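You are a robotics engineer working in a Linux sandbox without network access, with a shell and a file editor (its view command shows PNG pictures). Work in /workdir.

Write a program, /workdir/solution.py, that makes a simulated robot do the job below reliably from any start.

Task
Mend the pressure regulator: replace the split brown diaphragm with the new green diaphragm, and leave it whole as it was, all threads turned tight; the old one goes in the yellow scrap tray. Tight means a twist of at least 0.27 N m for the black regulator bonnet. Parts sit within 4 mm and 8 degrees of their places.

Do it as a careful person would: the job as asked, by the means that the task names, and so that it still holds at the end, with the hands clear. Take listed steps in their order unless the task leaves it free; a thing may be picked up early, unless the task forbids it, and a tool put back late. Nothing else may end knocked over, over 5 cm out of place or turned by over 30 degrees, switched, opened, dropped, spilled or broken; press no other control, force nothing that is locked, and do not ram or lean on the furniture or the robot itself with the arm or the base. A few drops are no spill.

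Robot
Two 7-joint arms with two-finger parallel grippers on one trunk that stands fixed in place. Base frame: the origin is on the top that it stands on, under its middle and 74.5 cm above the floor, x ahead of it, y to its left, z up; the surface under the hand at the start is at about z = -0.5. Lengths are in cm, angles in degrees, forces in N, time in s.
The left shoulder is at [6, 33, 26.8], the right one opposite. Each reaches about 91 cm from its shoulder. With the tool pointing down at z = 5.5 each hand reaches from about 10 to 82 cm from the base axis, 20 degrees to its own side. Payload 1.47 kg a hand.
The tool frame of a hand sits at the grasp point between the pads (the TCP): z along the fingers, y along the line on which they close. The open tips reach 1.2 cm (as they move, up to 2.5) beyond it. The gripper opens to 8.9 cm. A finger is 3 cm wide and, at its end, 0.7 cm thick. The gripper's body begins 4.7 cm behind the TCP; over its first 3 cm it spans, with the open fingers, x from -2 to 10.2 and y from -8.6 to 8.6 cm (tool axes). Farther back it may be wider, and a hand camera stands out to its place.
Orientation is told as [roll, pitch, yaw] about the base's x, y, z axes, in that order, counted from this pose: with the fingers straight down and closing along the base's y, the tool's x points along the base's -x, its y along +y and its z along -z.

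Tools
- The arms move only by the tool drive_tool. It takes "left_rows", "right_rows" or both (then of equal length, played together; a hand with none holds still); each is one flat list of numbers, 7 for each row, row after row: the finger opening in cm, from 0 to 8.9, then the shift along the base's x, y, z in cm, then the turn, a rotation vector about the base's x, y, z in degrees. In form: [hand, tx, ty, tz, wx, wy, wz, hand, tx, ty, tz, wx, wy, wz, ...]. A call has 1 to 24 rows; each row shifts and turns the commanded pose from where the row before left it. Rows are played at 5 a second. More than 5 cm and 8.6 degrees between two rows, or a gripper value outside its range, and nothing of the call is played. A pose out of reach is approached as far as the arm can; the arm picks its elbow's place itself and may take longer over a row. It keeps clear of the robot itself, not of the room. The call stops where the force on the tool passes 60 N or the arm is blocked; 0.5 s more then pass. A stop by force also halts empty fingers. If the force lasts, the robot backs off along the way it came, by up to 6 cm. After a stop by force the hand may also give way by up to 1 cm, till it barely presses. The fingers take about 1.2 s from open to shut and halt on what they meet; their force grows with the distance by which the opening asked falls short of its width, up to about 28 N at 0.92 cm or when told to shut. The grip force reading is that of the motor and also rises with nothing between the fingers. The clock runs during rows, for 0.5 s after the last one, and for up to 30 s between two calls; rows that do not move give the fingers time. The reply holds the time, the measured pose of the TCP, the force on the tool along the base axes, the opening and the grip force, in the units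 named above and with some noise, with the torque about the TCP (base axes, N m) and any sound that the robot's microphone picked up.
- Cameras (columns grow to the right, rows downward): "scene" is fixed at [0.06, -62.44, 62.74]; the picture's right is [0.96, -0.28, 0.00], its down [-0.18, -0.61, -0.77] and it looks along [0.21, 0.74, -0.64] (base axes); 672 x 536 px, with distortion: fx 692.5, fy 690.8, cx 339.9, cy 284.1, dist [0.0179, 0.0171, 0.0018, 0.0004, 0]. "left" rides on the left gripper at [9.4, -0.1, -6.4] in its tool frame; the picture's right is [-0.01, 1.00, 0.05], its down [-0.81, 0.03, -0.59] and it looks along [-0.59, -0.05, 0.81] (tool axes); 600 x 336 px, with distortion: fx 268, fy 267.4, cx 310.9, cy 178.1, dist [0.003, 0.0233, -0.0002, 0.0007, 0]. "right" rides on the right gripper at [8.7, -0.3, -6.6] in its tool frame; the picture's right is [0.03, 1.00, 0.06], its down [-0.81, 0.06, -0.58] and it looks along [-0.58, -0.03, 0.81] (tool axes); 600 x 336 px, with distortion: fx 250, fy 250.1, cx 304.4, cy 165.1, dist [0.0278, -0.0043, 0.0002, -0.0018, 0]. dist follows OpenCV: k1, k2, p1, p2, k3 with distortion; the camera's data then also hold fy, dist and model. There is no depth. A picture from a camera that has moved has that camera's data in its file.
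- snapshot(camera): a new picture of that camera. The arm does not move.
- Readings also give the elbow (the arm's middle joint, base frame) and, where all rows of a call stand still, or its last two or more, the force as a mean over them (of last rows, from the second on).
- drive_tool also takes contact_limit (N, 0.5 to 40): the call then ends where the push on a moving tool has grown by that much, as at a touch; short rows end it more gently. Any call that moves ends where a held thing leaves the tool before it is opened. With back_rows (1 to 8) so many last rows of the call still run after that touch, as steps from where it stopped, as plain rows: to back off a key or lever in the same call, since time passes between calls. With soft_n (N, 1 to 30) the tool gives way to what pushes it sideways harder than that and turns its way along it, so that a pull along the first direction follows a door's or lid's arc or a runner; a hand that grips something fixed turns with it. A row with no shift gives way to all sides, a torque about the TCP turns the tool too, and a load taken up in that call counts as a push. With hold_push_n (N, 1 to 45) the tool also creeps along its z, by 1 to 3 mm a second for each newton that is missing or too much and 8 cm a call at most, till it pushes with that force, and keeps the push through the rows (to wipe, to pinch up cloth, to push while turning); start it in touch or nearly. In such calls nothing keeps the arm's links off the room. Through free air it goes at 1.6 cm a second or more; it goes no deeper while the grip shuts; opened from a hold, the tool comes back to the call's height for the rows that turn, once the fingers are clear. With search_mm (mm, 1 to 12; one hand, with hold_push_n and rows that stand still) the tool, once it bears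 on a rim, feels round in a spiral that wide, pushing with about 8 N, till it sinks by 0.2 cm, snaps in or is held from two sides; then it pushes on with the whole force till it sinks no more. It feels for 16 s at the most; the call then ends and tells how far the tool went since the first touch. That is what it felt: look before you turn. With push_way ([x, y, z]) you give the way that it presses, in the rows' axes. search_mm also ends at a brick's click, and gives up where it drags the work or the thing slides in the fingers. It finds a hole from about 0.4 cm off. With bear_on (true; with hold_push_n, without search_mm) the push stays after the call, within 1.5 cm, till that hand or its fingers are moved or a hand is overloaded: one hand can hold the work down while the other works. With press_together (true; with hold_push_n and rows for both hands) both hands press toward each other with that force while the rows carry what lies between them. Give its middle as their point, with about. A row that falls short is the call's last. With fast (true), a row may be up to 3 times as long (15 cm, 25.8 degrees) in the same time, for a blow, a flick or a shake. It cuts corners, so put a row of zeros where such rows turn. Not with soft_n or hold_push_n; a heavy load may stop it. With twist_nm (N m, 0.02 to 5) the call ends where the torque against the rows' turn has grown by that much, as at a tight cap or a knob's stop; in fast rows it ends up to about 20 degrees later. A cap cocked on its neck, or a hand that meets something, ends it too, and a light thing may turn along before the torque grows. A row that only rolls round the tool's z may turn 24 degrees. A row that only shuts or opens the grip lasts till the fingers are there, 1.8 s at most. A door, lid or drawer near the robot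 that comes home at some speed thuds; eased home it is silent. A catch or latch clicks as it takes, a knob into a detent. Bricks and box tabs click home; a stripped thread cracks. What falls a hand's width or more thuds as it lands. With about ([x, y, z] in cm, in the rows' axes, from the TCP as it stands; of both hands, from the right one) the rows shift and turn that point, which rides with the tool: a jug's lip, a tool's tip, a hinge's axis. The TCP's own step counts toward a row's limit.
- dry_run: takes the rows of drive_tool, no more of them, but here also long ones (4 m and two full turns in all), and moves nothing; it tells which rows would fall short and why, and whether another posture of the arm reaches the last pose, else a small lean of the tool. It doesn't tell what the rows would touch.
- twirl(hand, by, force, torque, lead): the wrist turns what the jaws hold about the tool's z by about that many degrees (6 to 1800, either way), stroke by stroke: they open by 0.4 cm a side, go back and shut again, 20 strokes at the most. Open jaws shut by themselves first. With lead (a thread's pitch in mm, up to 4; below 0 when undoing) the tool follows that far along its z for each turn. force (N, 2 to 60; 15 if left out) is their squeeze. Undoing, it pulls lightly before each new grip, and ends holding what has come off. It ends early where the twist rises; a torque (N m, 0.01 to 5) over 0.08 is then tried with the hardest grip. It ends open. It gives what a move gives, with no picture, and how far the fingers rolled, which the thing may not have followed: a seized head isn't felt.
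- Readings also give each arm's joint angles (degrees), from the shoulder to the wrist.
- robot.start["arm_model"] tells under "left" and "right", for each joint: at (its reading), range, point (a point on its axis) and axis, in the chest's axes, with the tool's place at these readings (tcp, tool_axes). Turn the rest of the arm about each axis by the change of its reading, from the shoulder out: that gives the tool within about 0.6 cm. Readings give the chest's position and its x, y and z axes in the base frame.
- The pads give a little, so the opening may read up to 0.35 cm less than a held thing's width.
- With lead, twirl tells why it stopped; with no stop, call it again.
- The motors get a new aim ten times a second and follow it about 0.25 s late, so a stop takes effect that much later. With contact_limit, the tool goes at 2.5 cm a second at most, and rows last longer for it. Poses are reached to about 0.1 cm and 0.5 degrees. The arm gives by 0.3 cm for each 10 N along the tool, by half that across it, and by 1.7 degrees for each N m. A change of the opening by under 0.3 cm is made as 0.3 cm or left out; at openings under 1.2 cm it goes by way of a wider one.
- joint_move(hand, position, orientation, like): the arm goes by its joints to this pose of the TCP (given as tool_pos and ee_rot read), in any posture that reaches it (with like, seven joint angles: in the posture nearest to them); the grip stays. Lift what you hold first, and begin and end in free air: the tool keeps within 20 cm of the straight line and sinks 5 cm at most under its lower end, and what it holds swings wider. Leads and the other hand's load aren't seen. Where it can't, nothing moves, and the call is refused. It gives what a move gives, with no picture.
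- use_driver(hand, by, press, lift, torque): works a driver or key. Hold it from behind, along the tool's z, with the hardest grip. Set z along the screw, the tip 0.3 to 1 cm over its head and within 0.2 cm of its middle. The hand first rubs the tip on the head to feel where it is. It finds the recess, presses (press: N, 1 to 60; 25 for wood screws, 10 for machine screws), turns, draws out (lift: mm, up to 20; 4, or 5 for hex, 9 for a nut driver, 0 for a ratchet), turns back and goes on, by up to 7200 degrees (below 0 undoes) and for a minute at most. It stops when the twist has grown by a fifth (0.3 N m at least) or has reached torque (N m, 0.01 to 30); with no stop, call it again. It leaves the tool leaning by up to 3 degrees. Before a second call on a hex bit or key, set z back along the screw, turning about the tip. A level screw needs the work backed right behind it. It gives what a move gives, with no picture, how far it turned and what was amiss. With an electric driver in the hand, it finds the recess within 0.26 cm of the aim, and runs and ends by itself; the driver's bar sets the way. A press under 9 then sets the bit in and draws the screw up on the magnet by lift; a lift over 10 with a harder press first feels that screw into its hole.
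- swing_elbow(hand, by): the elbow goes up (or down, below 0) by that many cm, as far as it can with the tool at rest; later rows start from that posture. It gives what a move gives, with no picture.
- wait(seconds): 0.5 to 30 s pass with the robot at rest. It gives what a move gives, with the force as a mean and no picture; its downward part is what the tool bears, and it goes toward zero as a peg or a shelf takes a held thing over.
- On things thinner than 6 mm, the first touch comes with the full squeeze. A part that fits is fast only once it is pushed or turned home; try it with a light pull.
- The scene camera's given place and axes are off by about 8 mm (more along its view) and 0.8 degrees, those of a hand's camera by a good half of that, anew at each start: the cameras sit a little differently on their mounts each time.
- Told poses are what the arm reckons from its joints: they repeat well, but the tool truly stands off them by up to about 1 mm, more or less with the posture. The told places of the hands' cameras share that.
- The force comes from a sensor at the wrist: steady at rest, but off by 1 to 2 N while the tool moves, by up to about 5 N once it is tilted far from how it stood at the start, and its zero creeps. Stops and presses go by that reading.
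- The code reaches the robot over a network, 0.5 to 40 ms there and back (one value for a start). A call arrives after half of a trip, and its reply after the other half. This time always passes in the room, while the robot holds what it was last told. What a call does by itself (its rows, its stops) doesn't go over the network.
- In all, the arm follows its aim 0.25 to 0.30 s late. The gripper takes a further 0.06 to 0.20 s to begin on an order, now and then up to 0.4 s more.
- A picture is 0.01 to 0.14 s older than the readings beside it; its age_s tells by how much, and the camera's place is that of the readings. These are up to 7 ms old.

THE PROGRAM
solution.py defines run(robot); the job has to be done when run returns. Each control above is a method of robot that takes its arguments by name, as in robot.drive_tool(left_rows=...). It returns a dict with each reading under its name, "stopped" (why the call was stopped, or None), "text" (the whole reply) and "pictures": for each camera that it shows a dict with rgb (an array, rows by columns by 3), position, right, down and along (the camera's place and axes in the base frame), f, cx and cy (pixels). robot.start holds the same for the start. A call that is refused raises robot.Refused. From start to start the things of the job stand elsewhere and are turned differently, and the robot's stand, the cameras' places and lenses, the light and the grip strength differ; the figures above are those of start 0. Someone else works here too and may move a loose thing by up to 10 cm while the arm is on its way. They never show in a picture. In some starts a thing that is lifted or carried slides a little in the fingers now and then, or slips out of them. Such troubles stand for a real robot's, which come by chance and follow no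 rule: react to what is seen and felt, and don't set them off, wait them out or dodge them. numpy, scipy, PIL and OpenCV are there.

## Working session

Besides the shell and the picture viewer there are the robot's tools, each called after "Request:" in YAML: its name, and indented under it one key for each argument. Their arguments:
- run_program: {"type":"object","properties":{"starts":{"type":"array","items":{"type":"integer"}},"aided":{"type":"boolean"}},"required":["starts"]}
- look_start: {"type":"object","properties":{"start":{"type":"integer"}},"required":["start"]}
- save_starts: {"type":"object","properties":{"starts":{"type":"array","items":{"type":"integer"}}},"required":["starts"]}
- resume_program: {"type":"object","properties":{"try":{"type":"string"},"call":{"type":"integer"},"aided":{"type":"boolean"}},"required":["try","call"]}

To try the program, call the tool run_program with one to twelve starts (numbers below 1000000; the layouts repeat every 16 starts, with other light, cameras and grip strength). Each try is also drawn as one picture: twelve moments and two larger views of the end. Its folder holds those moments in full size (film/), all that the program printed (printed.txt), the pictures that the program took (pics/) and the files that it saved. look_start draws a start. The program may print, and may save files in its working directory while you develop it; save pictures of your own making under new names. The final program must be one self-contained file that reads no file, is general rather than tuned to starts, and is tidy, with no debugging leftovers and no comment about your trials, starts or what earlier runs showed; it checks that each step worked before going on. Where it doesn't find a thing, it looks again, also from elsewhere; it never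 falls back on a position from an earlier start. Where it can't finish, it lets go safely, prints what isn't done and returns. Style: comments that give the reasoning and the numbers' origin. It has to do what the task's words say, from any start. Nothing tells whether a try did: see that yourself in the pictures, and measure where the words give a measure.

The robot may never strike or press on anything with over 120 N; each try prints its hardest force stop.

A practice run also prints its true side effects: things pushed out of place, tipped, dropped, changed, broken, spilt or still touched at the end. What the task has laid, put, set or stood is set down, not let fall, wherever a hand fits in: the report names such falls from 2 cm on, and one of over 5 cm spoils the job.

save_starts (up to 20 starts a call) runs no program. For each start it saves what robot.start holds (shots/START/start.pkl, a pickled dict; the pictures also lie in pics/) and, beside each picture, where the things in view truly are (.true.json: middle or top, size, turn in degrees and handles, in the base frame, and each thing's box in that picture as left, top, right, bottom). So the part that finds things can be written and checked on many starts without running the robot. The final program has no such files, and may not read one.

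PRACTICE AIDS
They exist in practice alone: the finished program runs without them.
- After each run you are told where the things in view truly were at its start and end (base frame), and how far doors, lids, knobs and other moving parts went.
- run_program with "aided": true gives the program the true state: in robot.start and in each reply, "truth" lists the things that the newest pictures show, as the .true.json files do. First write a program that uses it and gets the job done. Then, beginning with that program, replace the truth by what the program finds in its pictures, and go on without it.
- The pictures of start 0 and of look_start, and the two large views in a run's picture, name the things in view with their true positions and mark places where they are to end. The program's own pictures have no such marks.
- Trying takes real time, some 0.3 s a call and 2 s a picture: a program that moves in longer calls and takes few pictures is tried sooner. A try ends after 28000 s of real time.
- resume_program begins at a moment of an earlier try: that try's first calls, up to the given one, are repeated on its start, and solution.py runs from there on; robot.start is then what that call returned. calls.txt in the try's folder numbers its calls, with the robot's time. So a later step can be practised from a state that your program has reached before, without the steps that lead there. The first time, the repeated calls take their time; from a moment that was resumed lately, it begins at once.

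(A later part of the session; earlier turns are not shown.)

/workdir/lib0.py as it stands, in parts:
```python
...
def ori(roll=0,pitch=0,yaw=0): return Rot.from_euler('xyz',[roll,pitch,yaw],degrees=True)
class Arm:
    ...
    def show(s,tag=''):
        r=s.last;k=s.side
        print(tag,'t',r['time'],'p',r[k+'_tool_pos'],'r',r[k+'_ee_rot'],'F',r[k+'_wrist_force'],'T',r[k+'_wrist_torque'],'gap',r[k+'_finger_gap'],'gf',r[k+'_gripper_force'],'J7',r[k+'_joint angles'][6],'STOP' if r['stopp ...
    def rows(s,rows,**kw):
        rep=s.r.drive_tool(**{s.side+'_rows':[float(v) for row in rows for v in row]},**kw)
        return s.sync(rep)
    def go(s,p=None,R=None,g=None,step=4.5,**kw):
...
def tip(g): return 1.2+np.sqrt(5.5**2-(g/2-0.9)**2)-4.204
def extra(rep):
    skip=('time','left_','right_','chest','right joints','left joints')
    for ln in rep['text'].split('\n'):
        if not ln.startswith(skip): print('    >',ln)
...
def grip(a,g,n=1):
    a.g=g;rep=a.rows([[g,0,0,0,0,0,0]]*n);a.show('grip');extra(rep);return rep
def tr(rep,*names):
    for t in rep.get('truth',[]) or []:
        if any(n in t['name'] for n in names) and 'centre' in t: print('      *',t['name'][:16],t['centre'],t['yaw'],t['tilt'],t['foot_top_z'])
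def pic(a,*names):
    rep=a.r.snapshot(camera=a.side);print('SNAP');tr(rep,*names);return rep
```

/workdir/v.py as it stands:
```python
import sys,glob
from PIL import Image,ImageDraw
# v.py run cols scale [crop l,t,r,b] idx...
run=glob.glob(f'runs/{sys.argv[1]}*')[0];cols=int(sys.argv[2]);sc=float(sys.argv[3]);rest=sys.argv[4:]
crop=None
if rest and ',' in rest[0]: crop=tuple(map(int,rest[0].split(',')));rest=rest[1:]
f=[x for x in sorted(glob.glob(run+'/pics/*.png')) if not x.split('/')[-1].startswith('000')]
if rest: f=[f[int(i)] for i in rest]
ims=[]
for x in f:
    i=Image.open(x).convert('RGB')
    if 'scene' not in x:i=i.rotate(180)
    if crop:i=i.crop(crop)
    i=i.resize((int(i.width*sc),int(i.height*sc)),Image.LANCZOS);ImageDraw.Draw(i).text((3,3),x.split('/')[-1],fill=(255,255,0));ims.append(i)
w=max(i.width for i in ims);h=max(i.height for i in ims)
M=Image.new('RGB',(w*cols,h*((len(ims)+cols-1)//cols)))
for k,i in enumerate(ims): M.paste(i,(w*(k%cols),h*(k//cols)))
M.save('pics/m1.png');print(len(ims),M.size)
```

Request:
run_program:
  starts: [0]
  aided: true

```text
start 0: the program ran to its end; ended at 79 s after 58 calls; force stops 0; side effects: none; picture: runs/008_start0/film.png
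truly, at the start (base frame, cm): black regulator bonnet middle [29.2, 6.2, 7.9], turned -89.0 degrees; red adjusting cap middle [29.2, 6.2, 11.5], turned -89.0 degrees; yellow scrap tray top [27.6, -7.2, -0.1], turned -18.0 degrees; regulator leaflet middle [52.1, 1.2, 12.8], turned -86.0 degrees; yellow scrap tray middle [27.6, -7.2, 0.7], turned -18.0 degrees; red hose plug middle [31.1, 47.6, 0.2], turned -55.0 degrees; red air hose middle [20.6, 44.8, -0.1]
truly, at the end (base frame, cm): white slip ring middle [29.2, 6.2, 5.5], turned -89.0 degrees; yellow range spring middle [29.2, 6.2, 6.8], turned -89.0 degrees; brass spring seat middle [29.2, 6.2, 9.6], turned -89.0 degrees; thrust bearing middle [29.2, 6.2, 9.7], turned -89.0 degrees; black regulator bonnet middle [29.1, 20.2, 3.2], turned -87.0 degrees; red adjusting cap middle [29.1, 20.2, 6.8], turned -87.0 degrees; split brown diaphragm middle [29.2, 6.2, 5.6], turned -89.0 degrees; yellow scrap tray top [27.6, -7.2, -0.1], turned -18.0 degrees; yellow scrap tray middle [27.6, -7.2, 0.7], turned -18.0 degrees; regulator leaflet middle [52.1, 1.2, 12.8], turned -86.0 degrees; red hose plug middle [31.1, 47.6, 0.2], turned -55.0 degrees; red air hose middle [20.6, 44.8, -0.1]; red hose plug middle [24.8, 54.5, 0.2], turned -49.0 degrees
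gf 27.6 J7 57.7 
pre t 49.1 p [29.19, 6.24, 10.91] r [0.2, 0.0, 180.0] F [1.2, 2.5, -4.2] T [0.08, -0.03, 0.01] gap 3.51 gf 27.6 J7 57.7 
roll4 t 51.4 p [29.28, 6.21, 10.99] r [0.2, -0.1, 0.3] F [1.9, 3.0, -3.7] T [-0.04, 0.02, -0.03] gap 3.51 gf 28.6 J7 -121.5 
      * black regulator  [29.2, 6.2, 8.3] 93.0 0 [4.6, 12.1]
grip t 56.9 p [29.21, 6.21, 11.04] r [0.1, -0.1, -180.0] F [0.5, 2.5, 0.1] T [0.06, 0.02, 0.02] gap 3.51 gf 28.2 J7 58.0 
pre t 57.7 p [29.21, 6.21, 11.04] r [0.1, -0.1, -180.0] F [0.5, 1.5, -2.0] T [0.09, -0.02, 0.02] gap 3.51 gf 28.1 J7 58.0 
roll5 t 58.7 p [29.22, 6.2, 11.05] r [0.1, -0.1, -149.9] F [0.3, 0.4, -2.1] T [0.06, 0.0, 0.0] gap 3.51 gf 28.1 J7 27.4 
      * black regulator  [29.2, 6.2, 8.4] 123.0 0 [4.6, 12.1]
roll5 t 59.7 p [29.24, 6.19, 11.08] r [0.1, -0.1, -119.7] F [0.6, 0.4, -2.9] T [0.01, -0.01, -0.03] gap 3.51 gf 28.3 J7 -2.3 
      * black regulator  [29.2, 6.2, 8.4] 153.0 0 [4.7, 12.1]
roll5 t 60.7 p [29.21, 6.2, 11.14] r [0.2, -0.1, -89.9] F [-0.1, -0.3, -1.1] T [0.01, -0.03, 0.0] gap 3.51 gf 28.2 J7 -31.5 
      * black regulator  [29.2, 6.2, 8.4] -177.0 0 [4.7, 12.2]
roll5 t 61.7 p [29.22, 6.16, 11.11] r [0.2, -0.1, -60.0] F [0.1, -0.1, -0.4] T [0.02, 0.02, 0.0] gap 3.51 gf 27.3 J7 -61.1 
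      * black regulator  [29.2, 6.2, 8.4] -147.0 0 [4.7, 12.1]
roll5 t 62.7 p [29.26, 6.18, 11.12] r [0.1, 0.1, -29.8] F [1.3, -0.5, -0.8] T [0.0, -0.05, 0.0] gap 3.51 gf 28.2 J7 -91.4 
      * black regulator  [29.2, 6.2, 8.4] -117.0 0 [4.7, 12.1]
roll5 t 63.7 p [29.26, 6.15, 11.14] r [0.2, -0.2, 0.1] F [0.3, 0.8, -0.4] T [0.05, -0.06, 0.01] gap 3.51 gf 27.6 J7 -120.8 
      * black regulator  [29.2, 6.2, 8.4] -87.0 0 [4.7, 12.2]
test t 64.9 p [29.25, 6.15, 11.28] r [0.1, -0.1, 0.0] F [-0.1, 0.0, -1.0] T [0.04, -0.03, 0.01] gap 3.51 gf 28.3 J7 -120.6 
      * black regulator  [29.2, 6.1, 8.6] -87.0 0 [4.9, 12.3]
 t 68.9 p [29.2, 6.15, 19.37] r [0.1, -0.1, 0.0] F [-0.1, 0.0, -1.0] T [0.01, -0.01, 0.0] gap 3.51 gf 28.0 J7 -120.6 
SNAP
      * black regulator  [29.2, 6.2, 16.7] -87.0 0 [12.9, 20.4]
      * red adjusting ca [29.2, 6.2, 20.2] -87.0 0 [19.3, 21.2]
down t 74.4 p [29.15, 20.24, 5.92] r [-0.1, 0.1, 0.0] F [0.3, 0.4, 0.5] T [0.04, -0.03, 0.0] gap 3.51 gf 28.0 J7 -114.0 STOP
grip t 75.8 p [29.12, 20.17, 5.94] r [-0.1, 0.1, 0.0] F [-0.2, 0.0, 0.2] T [0.01, -0.03, 0.0] gap 5.96 gf 0.0 J7 -114.0 
SNAP
      * black regulator  [29.1, 20.2, 3.2] -87.0 0 [-0.5, 6.9]
      * red adjusting ca [29.1, 20.2, 6.8] -87.0 0 [5.8, 7.8]
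```

```bash
cd /workdir; head -70 runs/008_start0/printed.txt | cut -c1-150
```

```text
grip t 10.5 p [29.21, 6.2, 10.61] r [-0.1, -0.1, -180.0] F [0.1, 0.2, -0.1] T [-0.01, 0.01, -0.01] gap 3.51 gf 28.4 J7 57.1 
pre t 11.3 p [29.21, 6.2, 10.62] r [-0.1, 0.0, -180.0] F [1.2, 2.3, -4.3] T [0.03, -0.03, -0.01] gap 3.51 gf 27.4 J7 57.1 
roll0 t 12.1 p [29.21, 6.19, 10.62] r [-0.1, 0.0, -170.4] F [0.3, 2.2, -4.7] T [0.07, -0.07, -0.27] gap 3.51 gf 27.8 J7 47.7 
      * black regulator  [29.2, 6.2, 7.9] -79.0 0 [4.2, 11.6]
roll0 t 12.9 p [29.21, 6.19, 10.63] r [-0.1, -0.1, -160.1] F [0.5, 1.5, -5.5] T [0.03, -0.03, -0.11] gap 3.51 gf 27.4 J7 37.5 
      * black regulator  [29.2, 6.2, 7.9] -69.0 0 [4.2, 11.6]
roll0 t 13.7 p [29.22, 6.19, 10.63] r [-0.1, -0.1, -150.1] F [0.9, 0.8, -5.9] T [0.02, 0.0, -0.02] gap 3.51 gf 28.2 J7 27.6 
      * black regulator  [29.2, 6.2, 7.9] -59.0 0 [4.2, 11.6]
roll0 t 14.7 p [29.23, 6.18, 10.65] r [-0.1, -0.1, -119.9] F [0.1, 0.8, -5.9] T [0.0, -0.02, 0.01] gap 3.51 gf 28.2 J7 -2.1 
      * black regulator  [29.2, 6.2, 7.9] -29.0 0 [4.2, 11.6]
roll0 t 15.9 p [29.25, 6.18, 10.68] r [-0.1, -0.1, -59.9] F [0.2, 0.0, -3.0] T [-0.03, 0.01, 0.0] gap 3.51 gf 27.8 J7 -61.1 
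      * black regulator  [29.2, 6.2, 7.9] 31.0 0 [4.2, 11.7]
roll0 t 17.2 p [29.27, 6.22, 10.72] r [0.0, -0.1, 0.1] F [1.8, 2.7, -4.4] T [-0.06, 0.02, -0.04] gap 3.51 gf 27.9 J7 -120.2 
      * black regulator  [29.2, 6.2, 8.0] 91.0 0 [4.3, 11.7]
grip t 22.6 p [29.27, 6.21, 10.7] r [-0.1, -0.1, -180.0] F [-0.1, 1.6, -0.1] T [0.06, -0.03, 0.02] gap 3.51 gf 28.1 J7 57.6 
pre t 23.4 p [29.26, 6.2, 10.7] r [-0.1, -0.1, -180.0] F [2.1, 5.4, -4.9] T [0.06, -0.01, 0.01] gap 3.51 gf 28.1 J7 57.7 
roll1 t 25.6 p [29.21, 6.22, 10.79] r [-0.1, -0.1, -0.2] F [1.7, 4.1, -2.6] T [0.01, -0.04, -0.04] gap 3.51 gf 27.9 J7 -120.2 
      * black regulator  [29.2, 6.2, 8.1] -89.0 0 [4.3, 11.8]
grip t 31.3 p [29.2, 6.21, 10.85] r [0.1, -0.1, -179.9] F [0.0, 2.3, 0.1] T [0.05, -0.02, 0.02] gap 3.51 gf 27.8 J7 57.3 
pre t 32.1 p [29.2, 6.21, 10.85] r [0.1, -0.1, -179.9] F [0.4, 1.9, -2.3] T [0.08, -0.03, 0.02] gap 3.51 gf 27.6 J7 57.3 
roll2 t 34.3 p [29.3, 6.21, 10.94] r [0.1, -0.1, 0.0] F [3.3, 1.9, -1.7] T [-0.03, -0.01, -0.03] gap 3.51 gf 27.6 J7 -120.3 
      * black regulator  [29.2, 6.2, 8.2] 92.0 0 [4.4, 11.9]
grip t 39.9 p [29.24, 6.22, 10.85] r [-0.1, 0.0, -179.8] F [0.2, 2.7, 0.0] T [0.02, -0.01, 0.01] gap 3.51 gf 28.6 J7 57.6 
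pre t 40.7 p [29.24, 6.21, 10.85] r [-0.2, 0.0, -179.8] F [2.1, 5.0, -4.9] T [0.12, 0.0, 0.01] gap 3.51 gf 27.9 J7 57.7 
roll3 t 43.0 p [29.25, 6.21, 10.91] r [-0.1, -0.1, 0.1] F [1.9, 3.6, -3.8] T [0.0, 0.04, -0.04] gap 3.51 gf 27.9 J7 -120.5 
      * black regulator  [29.2, 6.2, 8.3] -88.0 0 [4.5, 12.0]
grip t 48.4 p [29.2, 6.24, 10.91] r [0.2, 0.0, 180.0] F [0.1, 0.7, 0.5] T [0.02, 0.0, 0.01] gap 3.51 gf 27.6 J7 57.7 
pre t 49.1 p [29.19, 6.24, 10.91] r [0.2, 0.0, 180.0] F [1.2, 2.5, -4.2] T [0.08, -0.03, 0.01] gap 3.51 gf 27.6 J7 57.7 
roll4 t 51.4 p [29.28, 6.21, 10.99] r [0.2, -0.1, 0.3] F [1.9, 3.0, -3.7] T [-0.04, 0.02, -0.03] gap 3.51 gf 28.6 J7 -121.5 
      * black regulator  [29.2, 6.2, 8.3] 93.0 0 [4.6, 12.1]
grip t 56.9 p [29.21, 6.21, 11.04] r [0.1, -0.1, -180.0] F [0.5, 2.5, 0.1] T [0.06, 0.02, 0.02] gap 3.51 gf 28.2 J7 58.0 
pre t 57.7 p [29.21, 6.21, 11.04] r [0.1, -0.1, -180.0] F [0.5, 1.5, -2.0] T [0.09, -0.02, 0.02] gap 3.51 gf 28.1 J7 58.0 
roll5 t 58.7 p [29.22, 6.2, 11.05] r [0.1, -0.1, -149.9] F [0.3, 0.4, -2.1] T [0.06, 0.0, 0.0] gap 3.51 gf 28.1 J7 27.4 
      * black regulator  [29.2, 6.2, 8.4] 123.0 0 [4.6, 12.1]
roll5 t 59.7 p [29.24, 6.19, 11.08] r [0.1, -0.1, -119.7] F [0.6, 0.4, -2.9] T [0.01, -0.01, -0.03] gap 3.51 gf 28.3 J7 -2.3 
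      * black regulator  [29.2, 6.2, 8.4] 153.0 0 [4.7, 12.1]
roll5 t 60.7 p [29.21, 6.2, 11.14] r [0.2, -0.1, -89.9] F [-0.1, -0.3, -1.1] T [0.01, -0.03, 0.0] gap 3.51 gf 28.2 J7 -31.5 
      * black regulator  [29.2, 6.2, 8.4] -177.0 0 [4.7, 12.2]
roll5 t 61.7 p [29.22, 6.16, 11.11] r [0.2, -0.1, -60.0] F [0.1, -0.1, -0.4] T [0.02, 0.02, 0.0] gap 3.51 gf 27.3 J7 -61.1 
      * black regulator  [29.2, 6.2, 8.4] -147.0 0 [4.7, 12.1]
roll5 t 62.7 p [29.26, 6.18, 11.12] r [0.1, 0.1, -29.8] F [1.3, -0.5, -0.8] T [0.0, -0.05, 0.0] gap 3.51 gf 28.2 J7 -91.4 
      * black regulator  [29.2, 6.2, 8.4] -117.0 0 [4.7, 12.1]
roll5 t 63.7 p [29.26, 6.15, 11.14] r [0.2, -0.2, 0.1] F [0.3, 0.8, -0.4] T [0.05, -0.06, 0.01] gap 3.51 gf 27.6 J7 -120.8 
      * black regulator  [29.2, 6.2, 8.4] -87.0 0 [4.7, 12.2]
test t 64.9 p [29.25, 6.15, 11.28] r [0.1, -0.1, 0.0] F [-0.1, 0.0, -1.0] T [0.04, -0.03, 0.01] gap 3.51 gf 28.3 J7 -120.6 
      * black regulator  [29.2, 6.1, 8.6] -87.0 0 [4.9, 12.3]
 t 68.9 p [29.2, 6.15, 19.37] r [0.1, -0.1, 0.0] F [-0.1, 0.0, -1.0] T [0.01, -0.01, 0.0] gap 3.51 gf 28.0 J7 -120.6 
SNAP
      * black regulator  [29.2, 6.2, 16.7] -87.0 0 [12.9, 20.4]
      * red adjusting ca [29.2, 6.2, 20.2] -87.0 0 [19.3, 21.2]
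down t 74.4 p [29.15, 20.24, 5.92] r [-0.1, 0.1, 0.0] F [0.3, 0.4, 0.5] T [0.04, -0.03, 0.0] gap 3.51 gf 28.0 J7 -114.0 STOP
grip t 75.8 p [29.12, 20.17, 5.94] r [-0.1, 0.1, 0.0] F [-0.2, 0.0, 0.2] T [0.01, -0.03, 0.0] gap 5.96 gf 0.0 J7 -114.0 
SNAP
      * black regulator  [29.1, 20.2, 3.2] -87.0 0 [-0.5, 6.9]
      * red adjusting ca [29.1, 20.2, 6.8] -87.0 0 [5.8, 7.8]
```

```bash
cd /workdir; cat lib0.py - > solution.py <<'E'
def run(robot):
    a=Arm(robot,'right')
    X,Y=29.2,6.2
    def settle(p,R=ori()):
        a.go(p,R,step=2);a.go(p,R)
    parts=[('seat',2.2,8.6,7.9,(21,17)),('spring',1.9,6.8,5.1,(21,24)),('ring',3.7,5.45,5.0,(37,20)),('brown',1.1,5.4,4.8,(27.6,-7.2))]
    at={}
    for n,w,zt,zb,pk in parts:
        a.go([X,Y,17],ori(),g=w+1.5);settle([X,Y,zt+tip(w)]);pic(a,n)
        grip(a,0)
        a.go(a.p+[0,0,.3]);a.show('lift');a.go(a.p+[0,0,.3]);a.show('lift')
        rep=a.go(a.p+[0,0,3],step=.6);extra(rep);pic(a,n,'bearing')
        a.go([*pk,a.p[2]],ori())
        z=zt+tip(w)-zb-0.5
        a.go([*pk,z+1],ori())
        rep=a.go([*pk,z-.5],ori(),step=.15,contact_limit=2.5);a.show('down')
        at[n]=a.p.copy()
        grip(a,w+1.5);pic(a,n,'bearing')
        a.go([*pk,17],ori())
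    a.go([X,Y,17],ori(),g=6);a.go([X,Y,9],ori(),g=6);pic(a,'seat','bear','spring','ring','dia')
    a.go([X,Y,17],ori());
    a.go([14.7,1.9,17],ori(0,0,-90),g=3);a.go([14.7,1.9,6],ori(0,0,-90));pic(a,'green')
    print(at)
E
```

```text
(no output)
```

Request:
resume_program:
  try: "008_start0"
  call: 58
  aided: true

```text
start 0: the program ran to its end; ended at 155 s after 67 calls; force stops 0; side effects: none; picture: runs/009_start0/film.png
truly, at the start (base frame, cm): black regulator bonnet middle [29.2, 6.2, 7.9], turned -89.0 degrees; red adjusting cap middle [29.2, 6.2, 11.5], turned -89.0 degrees; yellow scrap tray top [27.6, -7.2, -0.1], turned -18.0 degrees; regulator leaflet middle [52.1, 1.2, 12.8], turned -86.0 degrees; yellow scrap tray middle [27.6, -7.2, 0.7], turned -18.0 degrees; red hose plug middle [31.1, 47.6, 0.2], turned -55.0 degrees; red air hose middle [20.6, 44.8, -0.1]
truly, at the end (base frame, cm): new green diaphragm middle [14.7, 1.9, 0.3], turned -161.0 degrees; white slip ring middle [37.1, 20.0, 0.0], turned -89.0 degrees; black regulator bonnet middle [29.1, 20.2, 3.2], turned -87.0 degrees; red adjusting cap middle [29.1, 20.2, 6.8], turned -87.0 degrees; split brown diaphragm middle [27.7, -7.2, 0.7], turned -89.0 degrees; yellow scrap tray top [27.6, -7.2, -0.1], turned -18.0 degrees; yellow scrap tray middle [27.6, -7.2, 0.7], turned -18.0 degrees; red hose plug middle [31.1, 47.6, 0.2], turned -55.0 degrees; red air hose middle [20.6, 44.8, -0.1]; red hose plug middle [24.8, 54.5, 0.2], turned -49.0 degrees; regulator leaflet middle [52.1, 1.2, 12.8], turned -86.0 degrees
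.0, 24.0, 1.2] -89.0 0 [-0.5, 2.8]
      * brass spring sea [21.0, 17.0, 1.2] -89.0 0 [-0.5, 2.9]
      * thrust bearing [21.0, 17.0, 1.3] -89.0 0 [0.9, 1.6]
SNAP
      * white slip ring [29.2, 6.2, 5.5] -89.0 0 [5.0, 6.0]
      * brass spring sea [21.0, 17.0, 1.2] -89.0 0 [-0.5, 2.9]
      * thrust bearing [21.0, 17.0, 1.3] -89.0 0 [0.9, 1.6]
grip t 115.7 p [29.18, 6.31, 7.86] r [0.0, 0.1, -0.1] F [0.2, 0.2, 0.3] T [-0.02, 0.01, 0.0] gap 3.68 gf 27.8 J7 -121.0 
lift t 116.5 p [29.17, 6.29, 8.16] r [0.0, 0.1, -0.1] F [-0.5, 0.2, 0.0] T [-0.02, -0.07, 0.0] gap 3.68 gf 27.5 J7 -120.9 
lift t 117.3 p [29.18, 6.29, 8.5] r [0.0, 0.1, -0.1] F [-0.3, 0.1, 0.1] T [-0.02, -0.04, 0.0] gap 3.68 gf 27.5 J7 -120.9 
SNAP
      * white slip ring [29.3, 6.3, 9.2] -89.0 1 [8.7, 9.7]
      * brass spring sea [21.0, 17.0, 1.2] -89.0 0 [-0.5, 2.9]
      * thrust bearing [21.0, 17.0, 1.3] -89.0 0 [0.9, 1.6]
down t 124.1 p [37.04, 20.05, 2.33] r [0.2, 0.2, -0.1] F [0.0, 0.0, 0.6] T [0.0, -0.01, 0.01] gap 3.68 gf 27.1 J7 -120.6 STOP
grip t 125.3 p [37.04, 20.05, 2.33] r [0.2, 0.2, -0.1] F [0.0, 0.1, 0.1] T [-0.01, -0.01, 0.01] gap 5.17 gf 0.0 J7 -120.6 
SNAP
SNAP
      * split brown diap [29.2, 6.2, 5.6] -89.0 0 [4.8, 6.3]
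grip t 133.1 p [29.18, 6.24, 7.94] r [0.2, -0.1, 0.0] F [0.0, 0.0, -0.1] T [0.0, 0.0, 0.0] gap 1.12 gf 28.2 J7 -120.8 
lift t 134.7 p [29.18, 6.21, 8.24] r [0.2, 0.0, 0.0] F [0.0, 0.2, 0.1] T [-0.02, 0.0, 0.0] gap 1.12 gf 27.6 J7 -120.8 
lift t 135.4 p [29.15, 6.19, 8.48] r [0.2, -0.1, 0.1] F [0.2, 0.2, 0.1] T [-0.02, 0.04, 0.0] gap 1.12 gf 28.2 J7 -120.8 
SNAP
      * thrust bearing [21.0, 17.0, 1.3] -89.0 0 [0.9, 1.6]
      * split brown diap [29.2, 6.2, 9.1] -89.0 0 [8.3, 9.9]
down t 141.9 p [27.62, -7.17, 3.05] r [0.0, -0.1, 0.1] F [0.0, 0.1, 0.4] T [0.03, -0.01, 0.01] gap 1.12 gf 28.3 J7 -129.9 STOP
grip t 144.0 p [27.51, -7.24, 3.09] r [0.1, -0.1, 0.1] F [-0.2, 0.2, 0.0] T [-0.01, -0.02, 0.0] gap 2.65 gf 0.1 J7 -129.8 
SNAP
      * split brown diap [27.7, -7.2, 0.7] -89.0 0 [-0.1, 1.5]
SNAP
      * white slip ring [37.1, 20.0, 0.0] -89.0 0 [-0.5, 0.5]
      * brass spring sea [21.0, 17.0, 1.2] -89.0 0 [-0.5, 2.9]
      * thrust bearing [21.0, 17.0, 1.3] -89.0 0 [0.9, 1.6]
      * split brown diap [27.7, -7.2, 0.7] -89.0 0 [-0.1, 1.5]
SNAP
      * new green diaphr [14.7, 1.9, 0.3] -161.0 0 [-0.5, 1.0]
{'seat': array([20.98, 17.03,  2.7 ]), 'spring': array([20.96, 24.07,  3.75]), 'ring': array([37.04, 20.05,  2.33]), 'brown': array([27.62, -7.17,  3.05])}
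```

```bash
cd /workdir; head -32 runs/009_start0/printed.txt | cut -c1-150;  python3 v.py 009 5 1.6 170,20,410,260
```

```text
SNAP
      * brass spring sea [29.2, 6.2, 9.6] -89.0 0 [7.9, 11.3]
grip t 83.4 p [29.19, 6.23, 11.1] r [0.0, 0.0, 0.1] F [-0.2, 0.1, 0.2] T [0.0, -0.04, 0.01] gap 2.24 gf 27.7 J7 -120.7 
lift t 84.2 p [29.16, 6.18, 11.4] r [0.0, 0.0, 0.1] F [0.0, -0.2, -0.2] T [0.04, 0.0, 0.0] gap 2.24 gf 27.5 J7 -120.7 
lift t 85.0 p [29.19, 6.21, 11.71] r [0.0, 0.0, 0.1] F [-0.3, -0.3, -0.1] T [0.05, -0.04, 0.0] gap 2.24 gf 28.6 J7 -120.7 
SNAP
      * brass spring sea [29.2, 6.1, 13.2] -89.0 0 [11.5, 14.9]
      * thrust bearing [29.2, 6.1, 13.3] -89.0 0 [12.9, 13.6]
down t 91.5 p [20.98, 17.03, 2.7] r [0.1, 0.2, 0.2] F [-0.1, 0.2, 0.3] T [0.0, -0.02, 0.0] gap 2.24 gf 27.9 J7 -105.2 STOP
grip t 92.7 p [20.98, 17.03, 2.69] r [0.1, 0.2, -0.3] F [0.2, 0.3, -0.1] T [-0.03, 0.02, 0.0] gap 3.68 gf 0.2 J7 -104.7 
SNAP
      * brass spring sea [21.0, 17.0, 1.2] -89.0 0 [-0.5, 2.9]
      * thrust bearing [21.0, 17.0, 1.3] -89.0 0 [0.9, 1.6]
SNAP
      * yellow range spr [29.2, 6.2, 6.8] -89.0 0 [5.1, 8.5]
      * brass spring sea [21.0, 17.0, 1.2] -89.0 0 [-0.5, 2.9]
grip t 99.1 p [29.19, 6.17, 9.38] r [-0.2, -0.3, -0.1] F [0.0, 0.0, 0.1] T [-0.01, 0.02, 0.0] gap 1.92 gf 28.4 J7 -119.6 
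lift t 99.9 p [29.18, 6.14, 9.58] r [-0.2, -0.3, -0.1] F [-0.1, 0.1, -0.2] T [-0.02, -0.03, 0.0] gap 1.92 gf 28.4 J7 -119.6 
lift t 100.7 p [29.19, 6.21, 9.92] r [-0.1, -0.4, -0.1] F [-0.1, 0.0, -0.3] T [0.0, -0.01, 0.0] gap 1.92 gf 28.1 J7 -119.6 
SNAP
      * yellow range spr [29.3, 6.2, 10.4] -89.0 1 [8.7, 12.1]
      * brass spring sea [21.0, 17.0, 1.2] -89.0 0 [-0.5, 2.9]
      * thrust bearing [21.0, 17.0, 1.3] -89.0 0 [0.9, 1.6]
down t 107.3 p [20.96, 24.07, 3.75] r [-0.3, 0.0, -0.2] F [-0.1, 0.1, 0.5] T [0.0, -0.03, 0.0] gap 1.92 gf 27.8 J7 -102.5 STOP
grip t 108.9 p [20.96, 24.07, 3.74] r [-0.3, 0.0, -0.2] F [0.0, 0.2, 0.2] T [-0.02, -0.01, 0.0] gap 3.44 gf 0.2 J7 -102.5 
SNAP
      * yellow range spr [21.0, 24.0, 1.2] -89.0 0 [-0.5, 2.8]
      * brass spring sea [21.0, 17.0, 1.2] -89.0 0 [-0.5, 2.9]
      * thrust bearing [21.0, 17.0, 1.3] -89.0 0 [0.9, 1.6]
SNAP
      * white slip ring [29.2, 6.2, 5.5] -89.0 0 [5.0, 6.0]
      * brass spring sea [21.0, 17.0, 1.2] -89.0 0 [-0.5, 2.9]
14 (1920, 1152)
```

View /workdir/pics/m1.png

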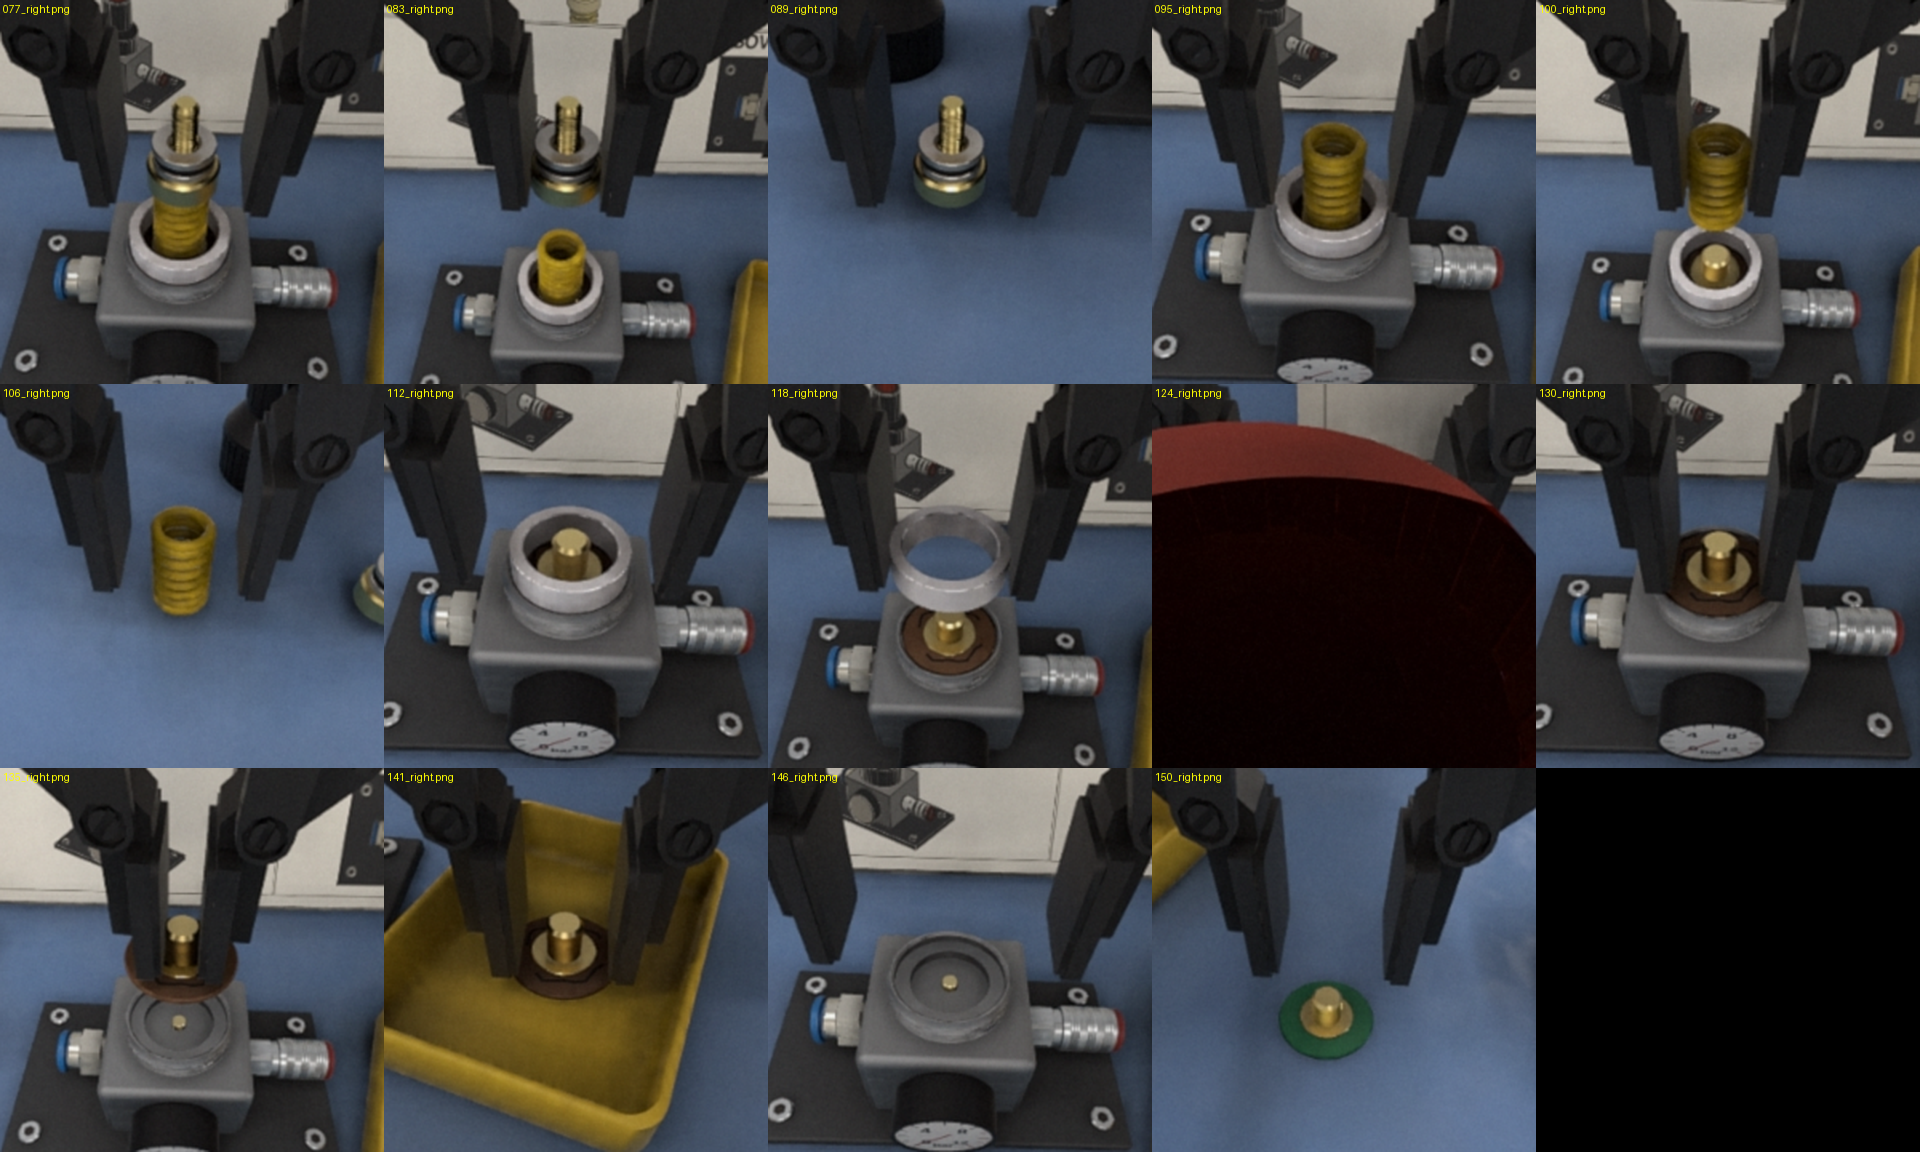

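```bash
cd /workdir; ls runs; tail -2 runs/009_start0/calls.txt; cat lib0.py - > solution.py <<'E'
def run(robot):
    a=Arm(robot,'right')
    X,Y=29.2,6.2
    def settle(p,R=ori()):
        a.go(p,R,step=2);a.go(p,R)
    at={'seat': [20.98, 17.03,  2.7 ], 'spring': [20.96, 24.07,  3.75], 'ring': [37.04, 20.05,  2.33], 'green': [14.7,1.9,2.6]}
    for n,w,z,yaw in [('green',1.1,7.9,-90),('ring',3.7,7.86,-90),('spring',1.9,9.38,0),('seat',2.2,11.1,0)]:
        R=ori(0,0,yaw)
        a.go([*a.p[:2],17]);a.go([*at[n][:2],17],R,g=w+1.5);settle(at[n],R)
        grip(a,0)
        a.go([*at[n][:2],z+3.5]);rep=a.go([X,Y,z+3.5],ori())
        settle([X,Y,z+1.6]);pic(a,n)
        rep=a.go([X,Y,z-.4],ori(),step=.15,contact_limit=2.5);a.show('down');extra(rep);tr(rep,n)
        rep=grip(a,w+1.5);tr(rep,n)
    a.go([X,Y,17],ori(),g=5);pic(a,'green','ring','spring','bear')
    a.go([29.15,20.24,17],ori());settle([29.15,20.24,5.92]);grip(a,0)
    a.go([29.15,20.24,19.4]);settle([X,Y,19.4])
    rep=a.go([X,Y,10.3],ori(),step=.4,contact_limit=4);a.show('down');extra(rep);tr(rep,'bonnet')
    def roll(deg,step=24,**kw):
        n=int(np.ceil(abs(deg)/step))
        return a.rows([[a.g,0,0,0,0,0,deg/n]]*n,**kw)
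    for k in range(8):
        a.rows([[0,0,0,-.15,0,0,0]]);a.show('pre')
        rep=roll(-180,step=12,twist_nm=.15);a.show('roll');tr(rep,'bonnet');extra(rep)
        if rep['stopped']: break
        a.rows([[0,0,0,.075,0,0,0]])
        grip(a,4.5);roll(180);grip(a,0)
    for k in range(8):
        rep=roll(-3);a.show('tight');tr(rep,'bonnet');extra(rep)
        rep=a.rows([[0]*7]*3);a.show('rest')
        if abs(rep['right_wrist_torque'][2])>.5:break
E
```

```text
002_start1
004_start0
005_start0
006_start0
007_start0
008_start0
009_start0
124 154.6 s drive_tool
125 154.7 s snapshot
```

Request:
resume_program:
  try: "009_start0"
  call: 124
  aided: true

```text
start 0: the program ran to its end; ended at 310 s after 108 calls; force stops 0; side effects: wr bonnet is still touched; picture: runs/010_start0/film.png
truly, at the start (base frame, cm): black regulator bonnet middle [29.2, 6.2, 7.9], turned -89.0 degrees; red adjusting cap middle [29.2, 6.2, 11.5], turned -89.0 degrees; yellow scrap tray top [27.6, -7.2, -0.1], turned -18.0 degrees; regulator leaflet middle [52.1, 1.2, 12.8], turned -86.0 degrees; yellow scrap tray middle [27.6, -7.2, 0.7], turned -18.0 degrees; red hose plug middle [31.1, 47.6, 0.2], turned -55.0 degrees; red air hose middle [20.6, 44.8, -0.1]
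truly, at the end (base frame, cm): white slip ring middle [35.0, 19.8, 0.0], turned -103.0 degrees; yellow range spring middle [29.2, 6.2, 6.8], turned -89.0 degrees; brass spring seat middle [29.2, 6.2, 9.6], turned -92.0 degrees; thrust bearing middle [29.2, 6.2, 9.7], turned -92.0 degrees; black regulator bonnet middle [29.2, 6.2, 7.9], turned -151.0 degrees; red adjusting cap middle [29.2, 6.2, 11.5], turned -151.0 degrees; split brown diaphragm middle [27.7, -7.2, 0.7], turned -89.0 degrees; yellow scrap tray top [27.6, -7.2, -0.1], turned -18.0 degrees; yellow scrap tray middle [27.6, -7.2, 0.7], turned -18.0 degrees; regulator leaflet middle [52.1, 1.2, 12.8], turned -86.0 degrees; red hose plug middle [31.1, 47.6, 0.2], turned -55.0 degrees; red air hose middle [20.6, 44.8, -0.1]; red hose plug middle [24.8, 54.5, 0.2], turned -49.0 degrees; yellow hose plug middle [28.6, 60.7, 0.2], turned -89.0 degrees; yellow hose plug middle [28.5, 66.7, 0.2], turned -89.0 degrees; yellow air hose middle [18.8, 63.5, -0.1]
0.0, 0.3, 179.9] F [0.3, 0.0, 0.1] T [0.01, 0.06, 0.0] gap 4.44 gf 0.0 J7 62.1 
grip t 295.8 p [29.25, 6.21, 11.14] r [0.1, 0.3, 0.2] F [0.1, -1.0, 0.4] T [-0.04, 0.03, -0.01] gap 3.51 gf 27.6 J7 -117.8 
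pre t 296.6 p [29.25, 6.21, 11.14] r [0.1, 0.3, 0.2] F [-0.6, -1.3, 2.7] T [-0.04, 0.0, -0.02] gap 3.51 gf 27.9 J7 -117.8 
roll t 298.3 p [29.24, 6.21, 11.11] r [0.1, 0.3, -49.9] F [-0.8, -0.2, 0.2] T [0.04, 0.01, -0.22] gap 3.51 gf 27.7 J7 -68.2 STOP
      * black regulator  [29.2, 6.2, 7.9] -137.0 0 [4.2, 11.6]
    > stopped in row 6 (right hand): the torque grew by the amount asked; the commanded pose is now the measured one
tight t 299.1 p [29.24, 6.21, 11.11] r [0.1, 0.3, -52.1] F [0.5, -0.2, 0.0] T [-0.02, 0.06, 0.22] gap 3.51 gf 27.6 J7 -65.9 
      * black regulator  [29.2, 6.2, 7.9] -139.0 0 [4.2, 11.6]
rest t 300.3 p [29.24, 6.21, 11.11] r [0.1, 0.3, -52.2] F [0.1, -0.3, 0.1] T [0.01, 0.01, 0.22] gap 3.51 gf 27.6 J7 -65.9 
tight t 301.1 p [29.24, 6.21, 11.11] r [0.1, 0.3, -55.1] F [0.2, -0.4, -0.2] T [0.02, 0.0, 0.25] gap 3.51 gf 27.8 J7 -62.9 
      * black regulator  [29.2, 6.2, 7.9] -142.0 0 [4.2, 11.6]
rest t 302.2 p [29.24, 6.21, 11.11] r [0.1, 0.3, -55.1] F [0.1, -0.2, 0.0] T [0.0, -0.01, 0.24] gap 3.51 gf 27.2 J7 -62.9 
tight t 303.0 p [29.24, 6.21, 11.11] r [0.1, 0.3, -58.2] F [0.2, -0.5, -0.1] T [0.03, -0.01, 0.29] gap 3.51 gf 27.7 J7 -59.9 
      * black regulator  [29.2, 6.2, 7.9] -145.0 0 [4.2, 11.6]
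rest t 304.2 p [29.24, 6.21, 11.11] r [0.1, 0.3, -58.2] F [0.1, -0.3, -0.1] T [0.01, -0.01, 0.29] gap 3.51 gf 27.9 J7 -59.8 
tight t 305.0 p [29.24, 6.21, 11.1] r [0.1, 0.3, -61.4] F [-0.1, -0.5, 0.3] T [0.03, -0.04, 0.3] gap 3.51 gf 28.0 J7 -56.7 
      * black regulator  [29.2, 6.2, 7.9] -148.0 0 [4.2, 11.6]
rest t 306.2 p [29.24, 6.21, 11.1] r [0.1, 0.3, -61.4] F [0.3, -0.4, 0.0] T [0.03, 0.0, 0.29] gap 3.51 gf 28.2 J7 -56.7 
tight t 307.0 p [29.24, 6.21, 11.1] r [0.2, 0.3, -64.1] F [0.1, -0.6, -0.2] T [0.04, -0.01, 0.39] gap 3.51 gf 27.8 J7 -54.0 
      * black regulator  [29.2, 6.2, 7.9] -151.0 0 [4.2, 11.6]
rest t 308.2 p [29.24, 6.21, 11.1] r [0.2, 0.2, -64.1] F [0.2, -0.5, 0.0] T [0.02, 0.01, 0.39] gap 3.51 gf 28.2 J7 -54.0 
tight t 309.0 p [29.22, 6.25, 11.1] r [0.1, 0.2, -66.3] F [-0.1, 1.6, -0.3] T [-0.08, 0.05, 0.7] gap 3.51 gf 28.0 J7 -51.5 
      * black regulator  [29.2, 6.2, 7.9] -151.0 0 [4.2, 11.6]
rest t 310.2 p [29.22, 6.25, 11.1] r [0.1, 0.2, -66.4] F [-0.6, 2.4, -0.5] T [-0.02, 0.02, 0.68] gap 3.51 gf 27.7 J7 -51.6
```

```bash
cd /workdir; head -50 runs/010_start0/printed.txt | cut -c1-140
```

```text
grip t 161.2 p [14.73, 1.94, 2.65] r [0.1, 0.1, -89.6] F [-0.1, -0.1, -0.2] T [0.04, 0.0, 0.0] gap 1.08 gf 28.2 J7 -11.2 
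SNAP
      * new green diaphr [29.3, 6.2, 7.1] -71.0 0 [6.4, 7.9]
down t 170.2 p [29.23, 6.21, 7.91] r [0.2, 0.2, 0.1] F [0.1, 0.2, 0.4] T [0.0, 0.02, 0.0] gap 1.08 gf 27.7 J7 -119.4 STOP
    > stopped in row 14 (right hand): the force on the tool changed by as much as was asked; the commanded pose now lies on the row's line, 
      * new green diaphr [29.3, 6.2, 5.6] -71.0 0 [4.8, 6.3]
grip t 171.4 p [29.23, 6.21, 7.9] r [0.2, 0.2, 0.1] F [-0.2, 0.0, 0.5] T [0.0, -0.03, -0.01] gap 2.6 gf 0.0 J7 -119.4 
      * new green diaphr [29.3, 6.2, 5.6] -71.0 0 [4.8, 6.3]
grip t 180.1 p [37.03, 20.35, 3.01] r [0.7, -0.2, -90.2] F [-1.2, -2.7, 19.0] T [-0.07, 0.38, 0.02] gap 3.28 gf 27.4 J7 -29.4 
SNAP
      * white slip ring [35.0, 19.8, 0.0] -103.0 0 [-0.5, 0.5]
      * yellow range spr [21.0, 24.0, 1.2] -89.0 0 [-0.5, 2.8]
      * brass spring sea [21.0, 17.0, 1.2] -89.0 0 [-0.5, 2.9]
      * thrust bearing [21.0, 17.0, 1.3] -89.0 0 [0.9, 1.6]
down t 187.8 p [29.18, 6.16, 8.73] r [0.0, -0.2, -0.1] F [-0.1, -0.1, 0.3] T [0.03, 0.01, 0.0] gap 0.0 gf 22.2 J7 -117.1 STOP
    > stopped in row 7 (right hand): the force on the tool changed by as much as was asked; the commanded pose now lies on the row's line, a
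      * white slip ring [35.0, 19.8, 0.0] -103.0 0 [-0.5, 0.5]
      * yellow range spr [21.0, 24.0, 1.2] -89.0 0 [-0.5, 2.8]
      * brass spring sea [21.0, 17.0, 1.2] -89.0 0 [-0.5, 2.9]
      * thrust bearing [21.0, 17.0, 1.3] -89.0 0 [0.9, 1.6]
grip t 189.3 p [29.22, 6.24, 8.7] r [-0.2, -0.1, -0.1] F [0.1, -0.1, 0.3] T [0.02, 0.03, 0.0] gap 5.17 gf 0.0 J7 -117.0 
      * white slip ring [35.0, 19.8, 0.0] -103.0 0 [-0.5, 0.5]
      * yellow range spr [21.0, 24.0, 1.2] -89.0 0 [-0.5, 2.8]
      * brass spring sea [21.0, 17.0, 1.2] -89.0 0 [-0.5, 2.9]
      * thrust bearing [21.0, 17.0, 1.3] -89.0 0 [0.9, 1.6]
grip t 196.3 p [20.95, 24.05, 3.74] r [0.0, -0.1, 0.0] F [-0.1, 0.2, 0.7] T [0.0, -0.04, 0.0] gap 1.92 gf 27.9 J7 -94.4 
SNAP
      * yellow range spr [29.3, 6.2, 8.4] -89.0 0 [6.7, 10.0]
      * brass spring sea [21.0, 17.0, 1.2] -89.0 0 [-0.5, 2.9]
down t 202.5 p [29.23, 6.22, 10.34] r [0.3, 0.0, 0.1] F [-0.3, -0.2, 0.2] T [0.01, 0.0, 0.0] gap 1.92 gf 28.0 J7 -117.6 STOP
    > stopped in row 7 (right hand): the force on the tool changed by as much as was asked; the commanded pose now lies on the row's line, a
      * yellow range spr [29.3, 6.2, 7.8] -89.0 0 [6.1, 9.5]
      * brass spring sea [21.0, 17.0, 1.2] -89.0 0 [-0.5, 2.9]
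grip t 203.7 p [29.23, 6.22, 10.34] r [0.3, 0.0, 0.1] F [-0.3, 0.1, 0.1] T [-0.01, -0.03, 0.0] gap 3.44 gf 0.0 J7 -117.6 
      * yellow range spr [29.2, 6.2, 6.8] -88.0 0 [5.1, 8.5]
      * brass spring sea [21.0, 17.0, 1.2] -89.0 0 [-0.5, 2.9]
grip t 210.5 p [21.04, 16.99, 2.8] r [0.3, -0.1, 0.0] F [0.2, -0.1, 0.4] T [0.01, 0.03, 0.0] gap 2.24 gf 28.2 J7 -93.8 
SNAP
      * brass spring sea [29.2, 6.3, 11.2] -89.0 0 [9.4, 12.9]
down t 218.1 p [29.22, 6.16, 11.19] r [0.0, 0.0, 0.0] F [0.3, -0.1, 1.0] T [0.02, 0.0, -0.01] gap 2.24 gf 28.3 J7 -117.5 STOP
    > stopped in row 13 (right hand): the force on the tool changed by as much as was asked; the commanded pose now lies on the row's line, 
      * brass spring sea [29.2, 6.2, 9.6] -89.0 0 [7.9, 11.4]
grip t 219.2 p [29.22, 6.16, 11.18] r [0.0, 0.0, 0.0] F [0.2, -0.1, 0.2] T [0.03, 0.04, -0.01] gap 3.68 gf 0.0 J7 -117.5 
      * brass spring sea [29.2, 6.2, 9.6] -89.0 0 [7.9, 11.3]
SNAP
      * new green diaphr [29.2, 6.2, 5.6] -72.0 0 [4.8, 6.3]
      * white slip ring [35.0, 19.8, 0.0] -103.0 0 [-0.5, 0.5]
      * yellow range spr [29.2, 6.2, 6.8] -88.0 0 [5.1, 8.5]
      * brass spring sea [29.2, 6.2, 9.6] -89.0 0 [7.9, 11.3]
      * thrust bearing [29.2, 6.2, 9.7] -89.0 0 [9.3, 10.0]
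```

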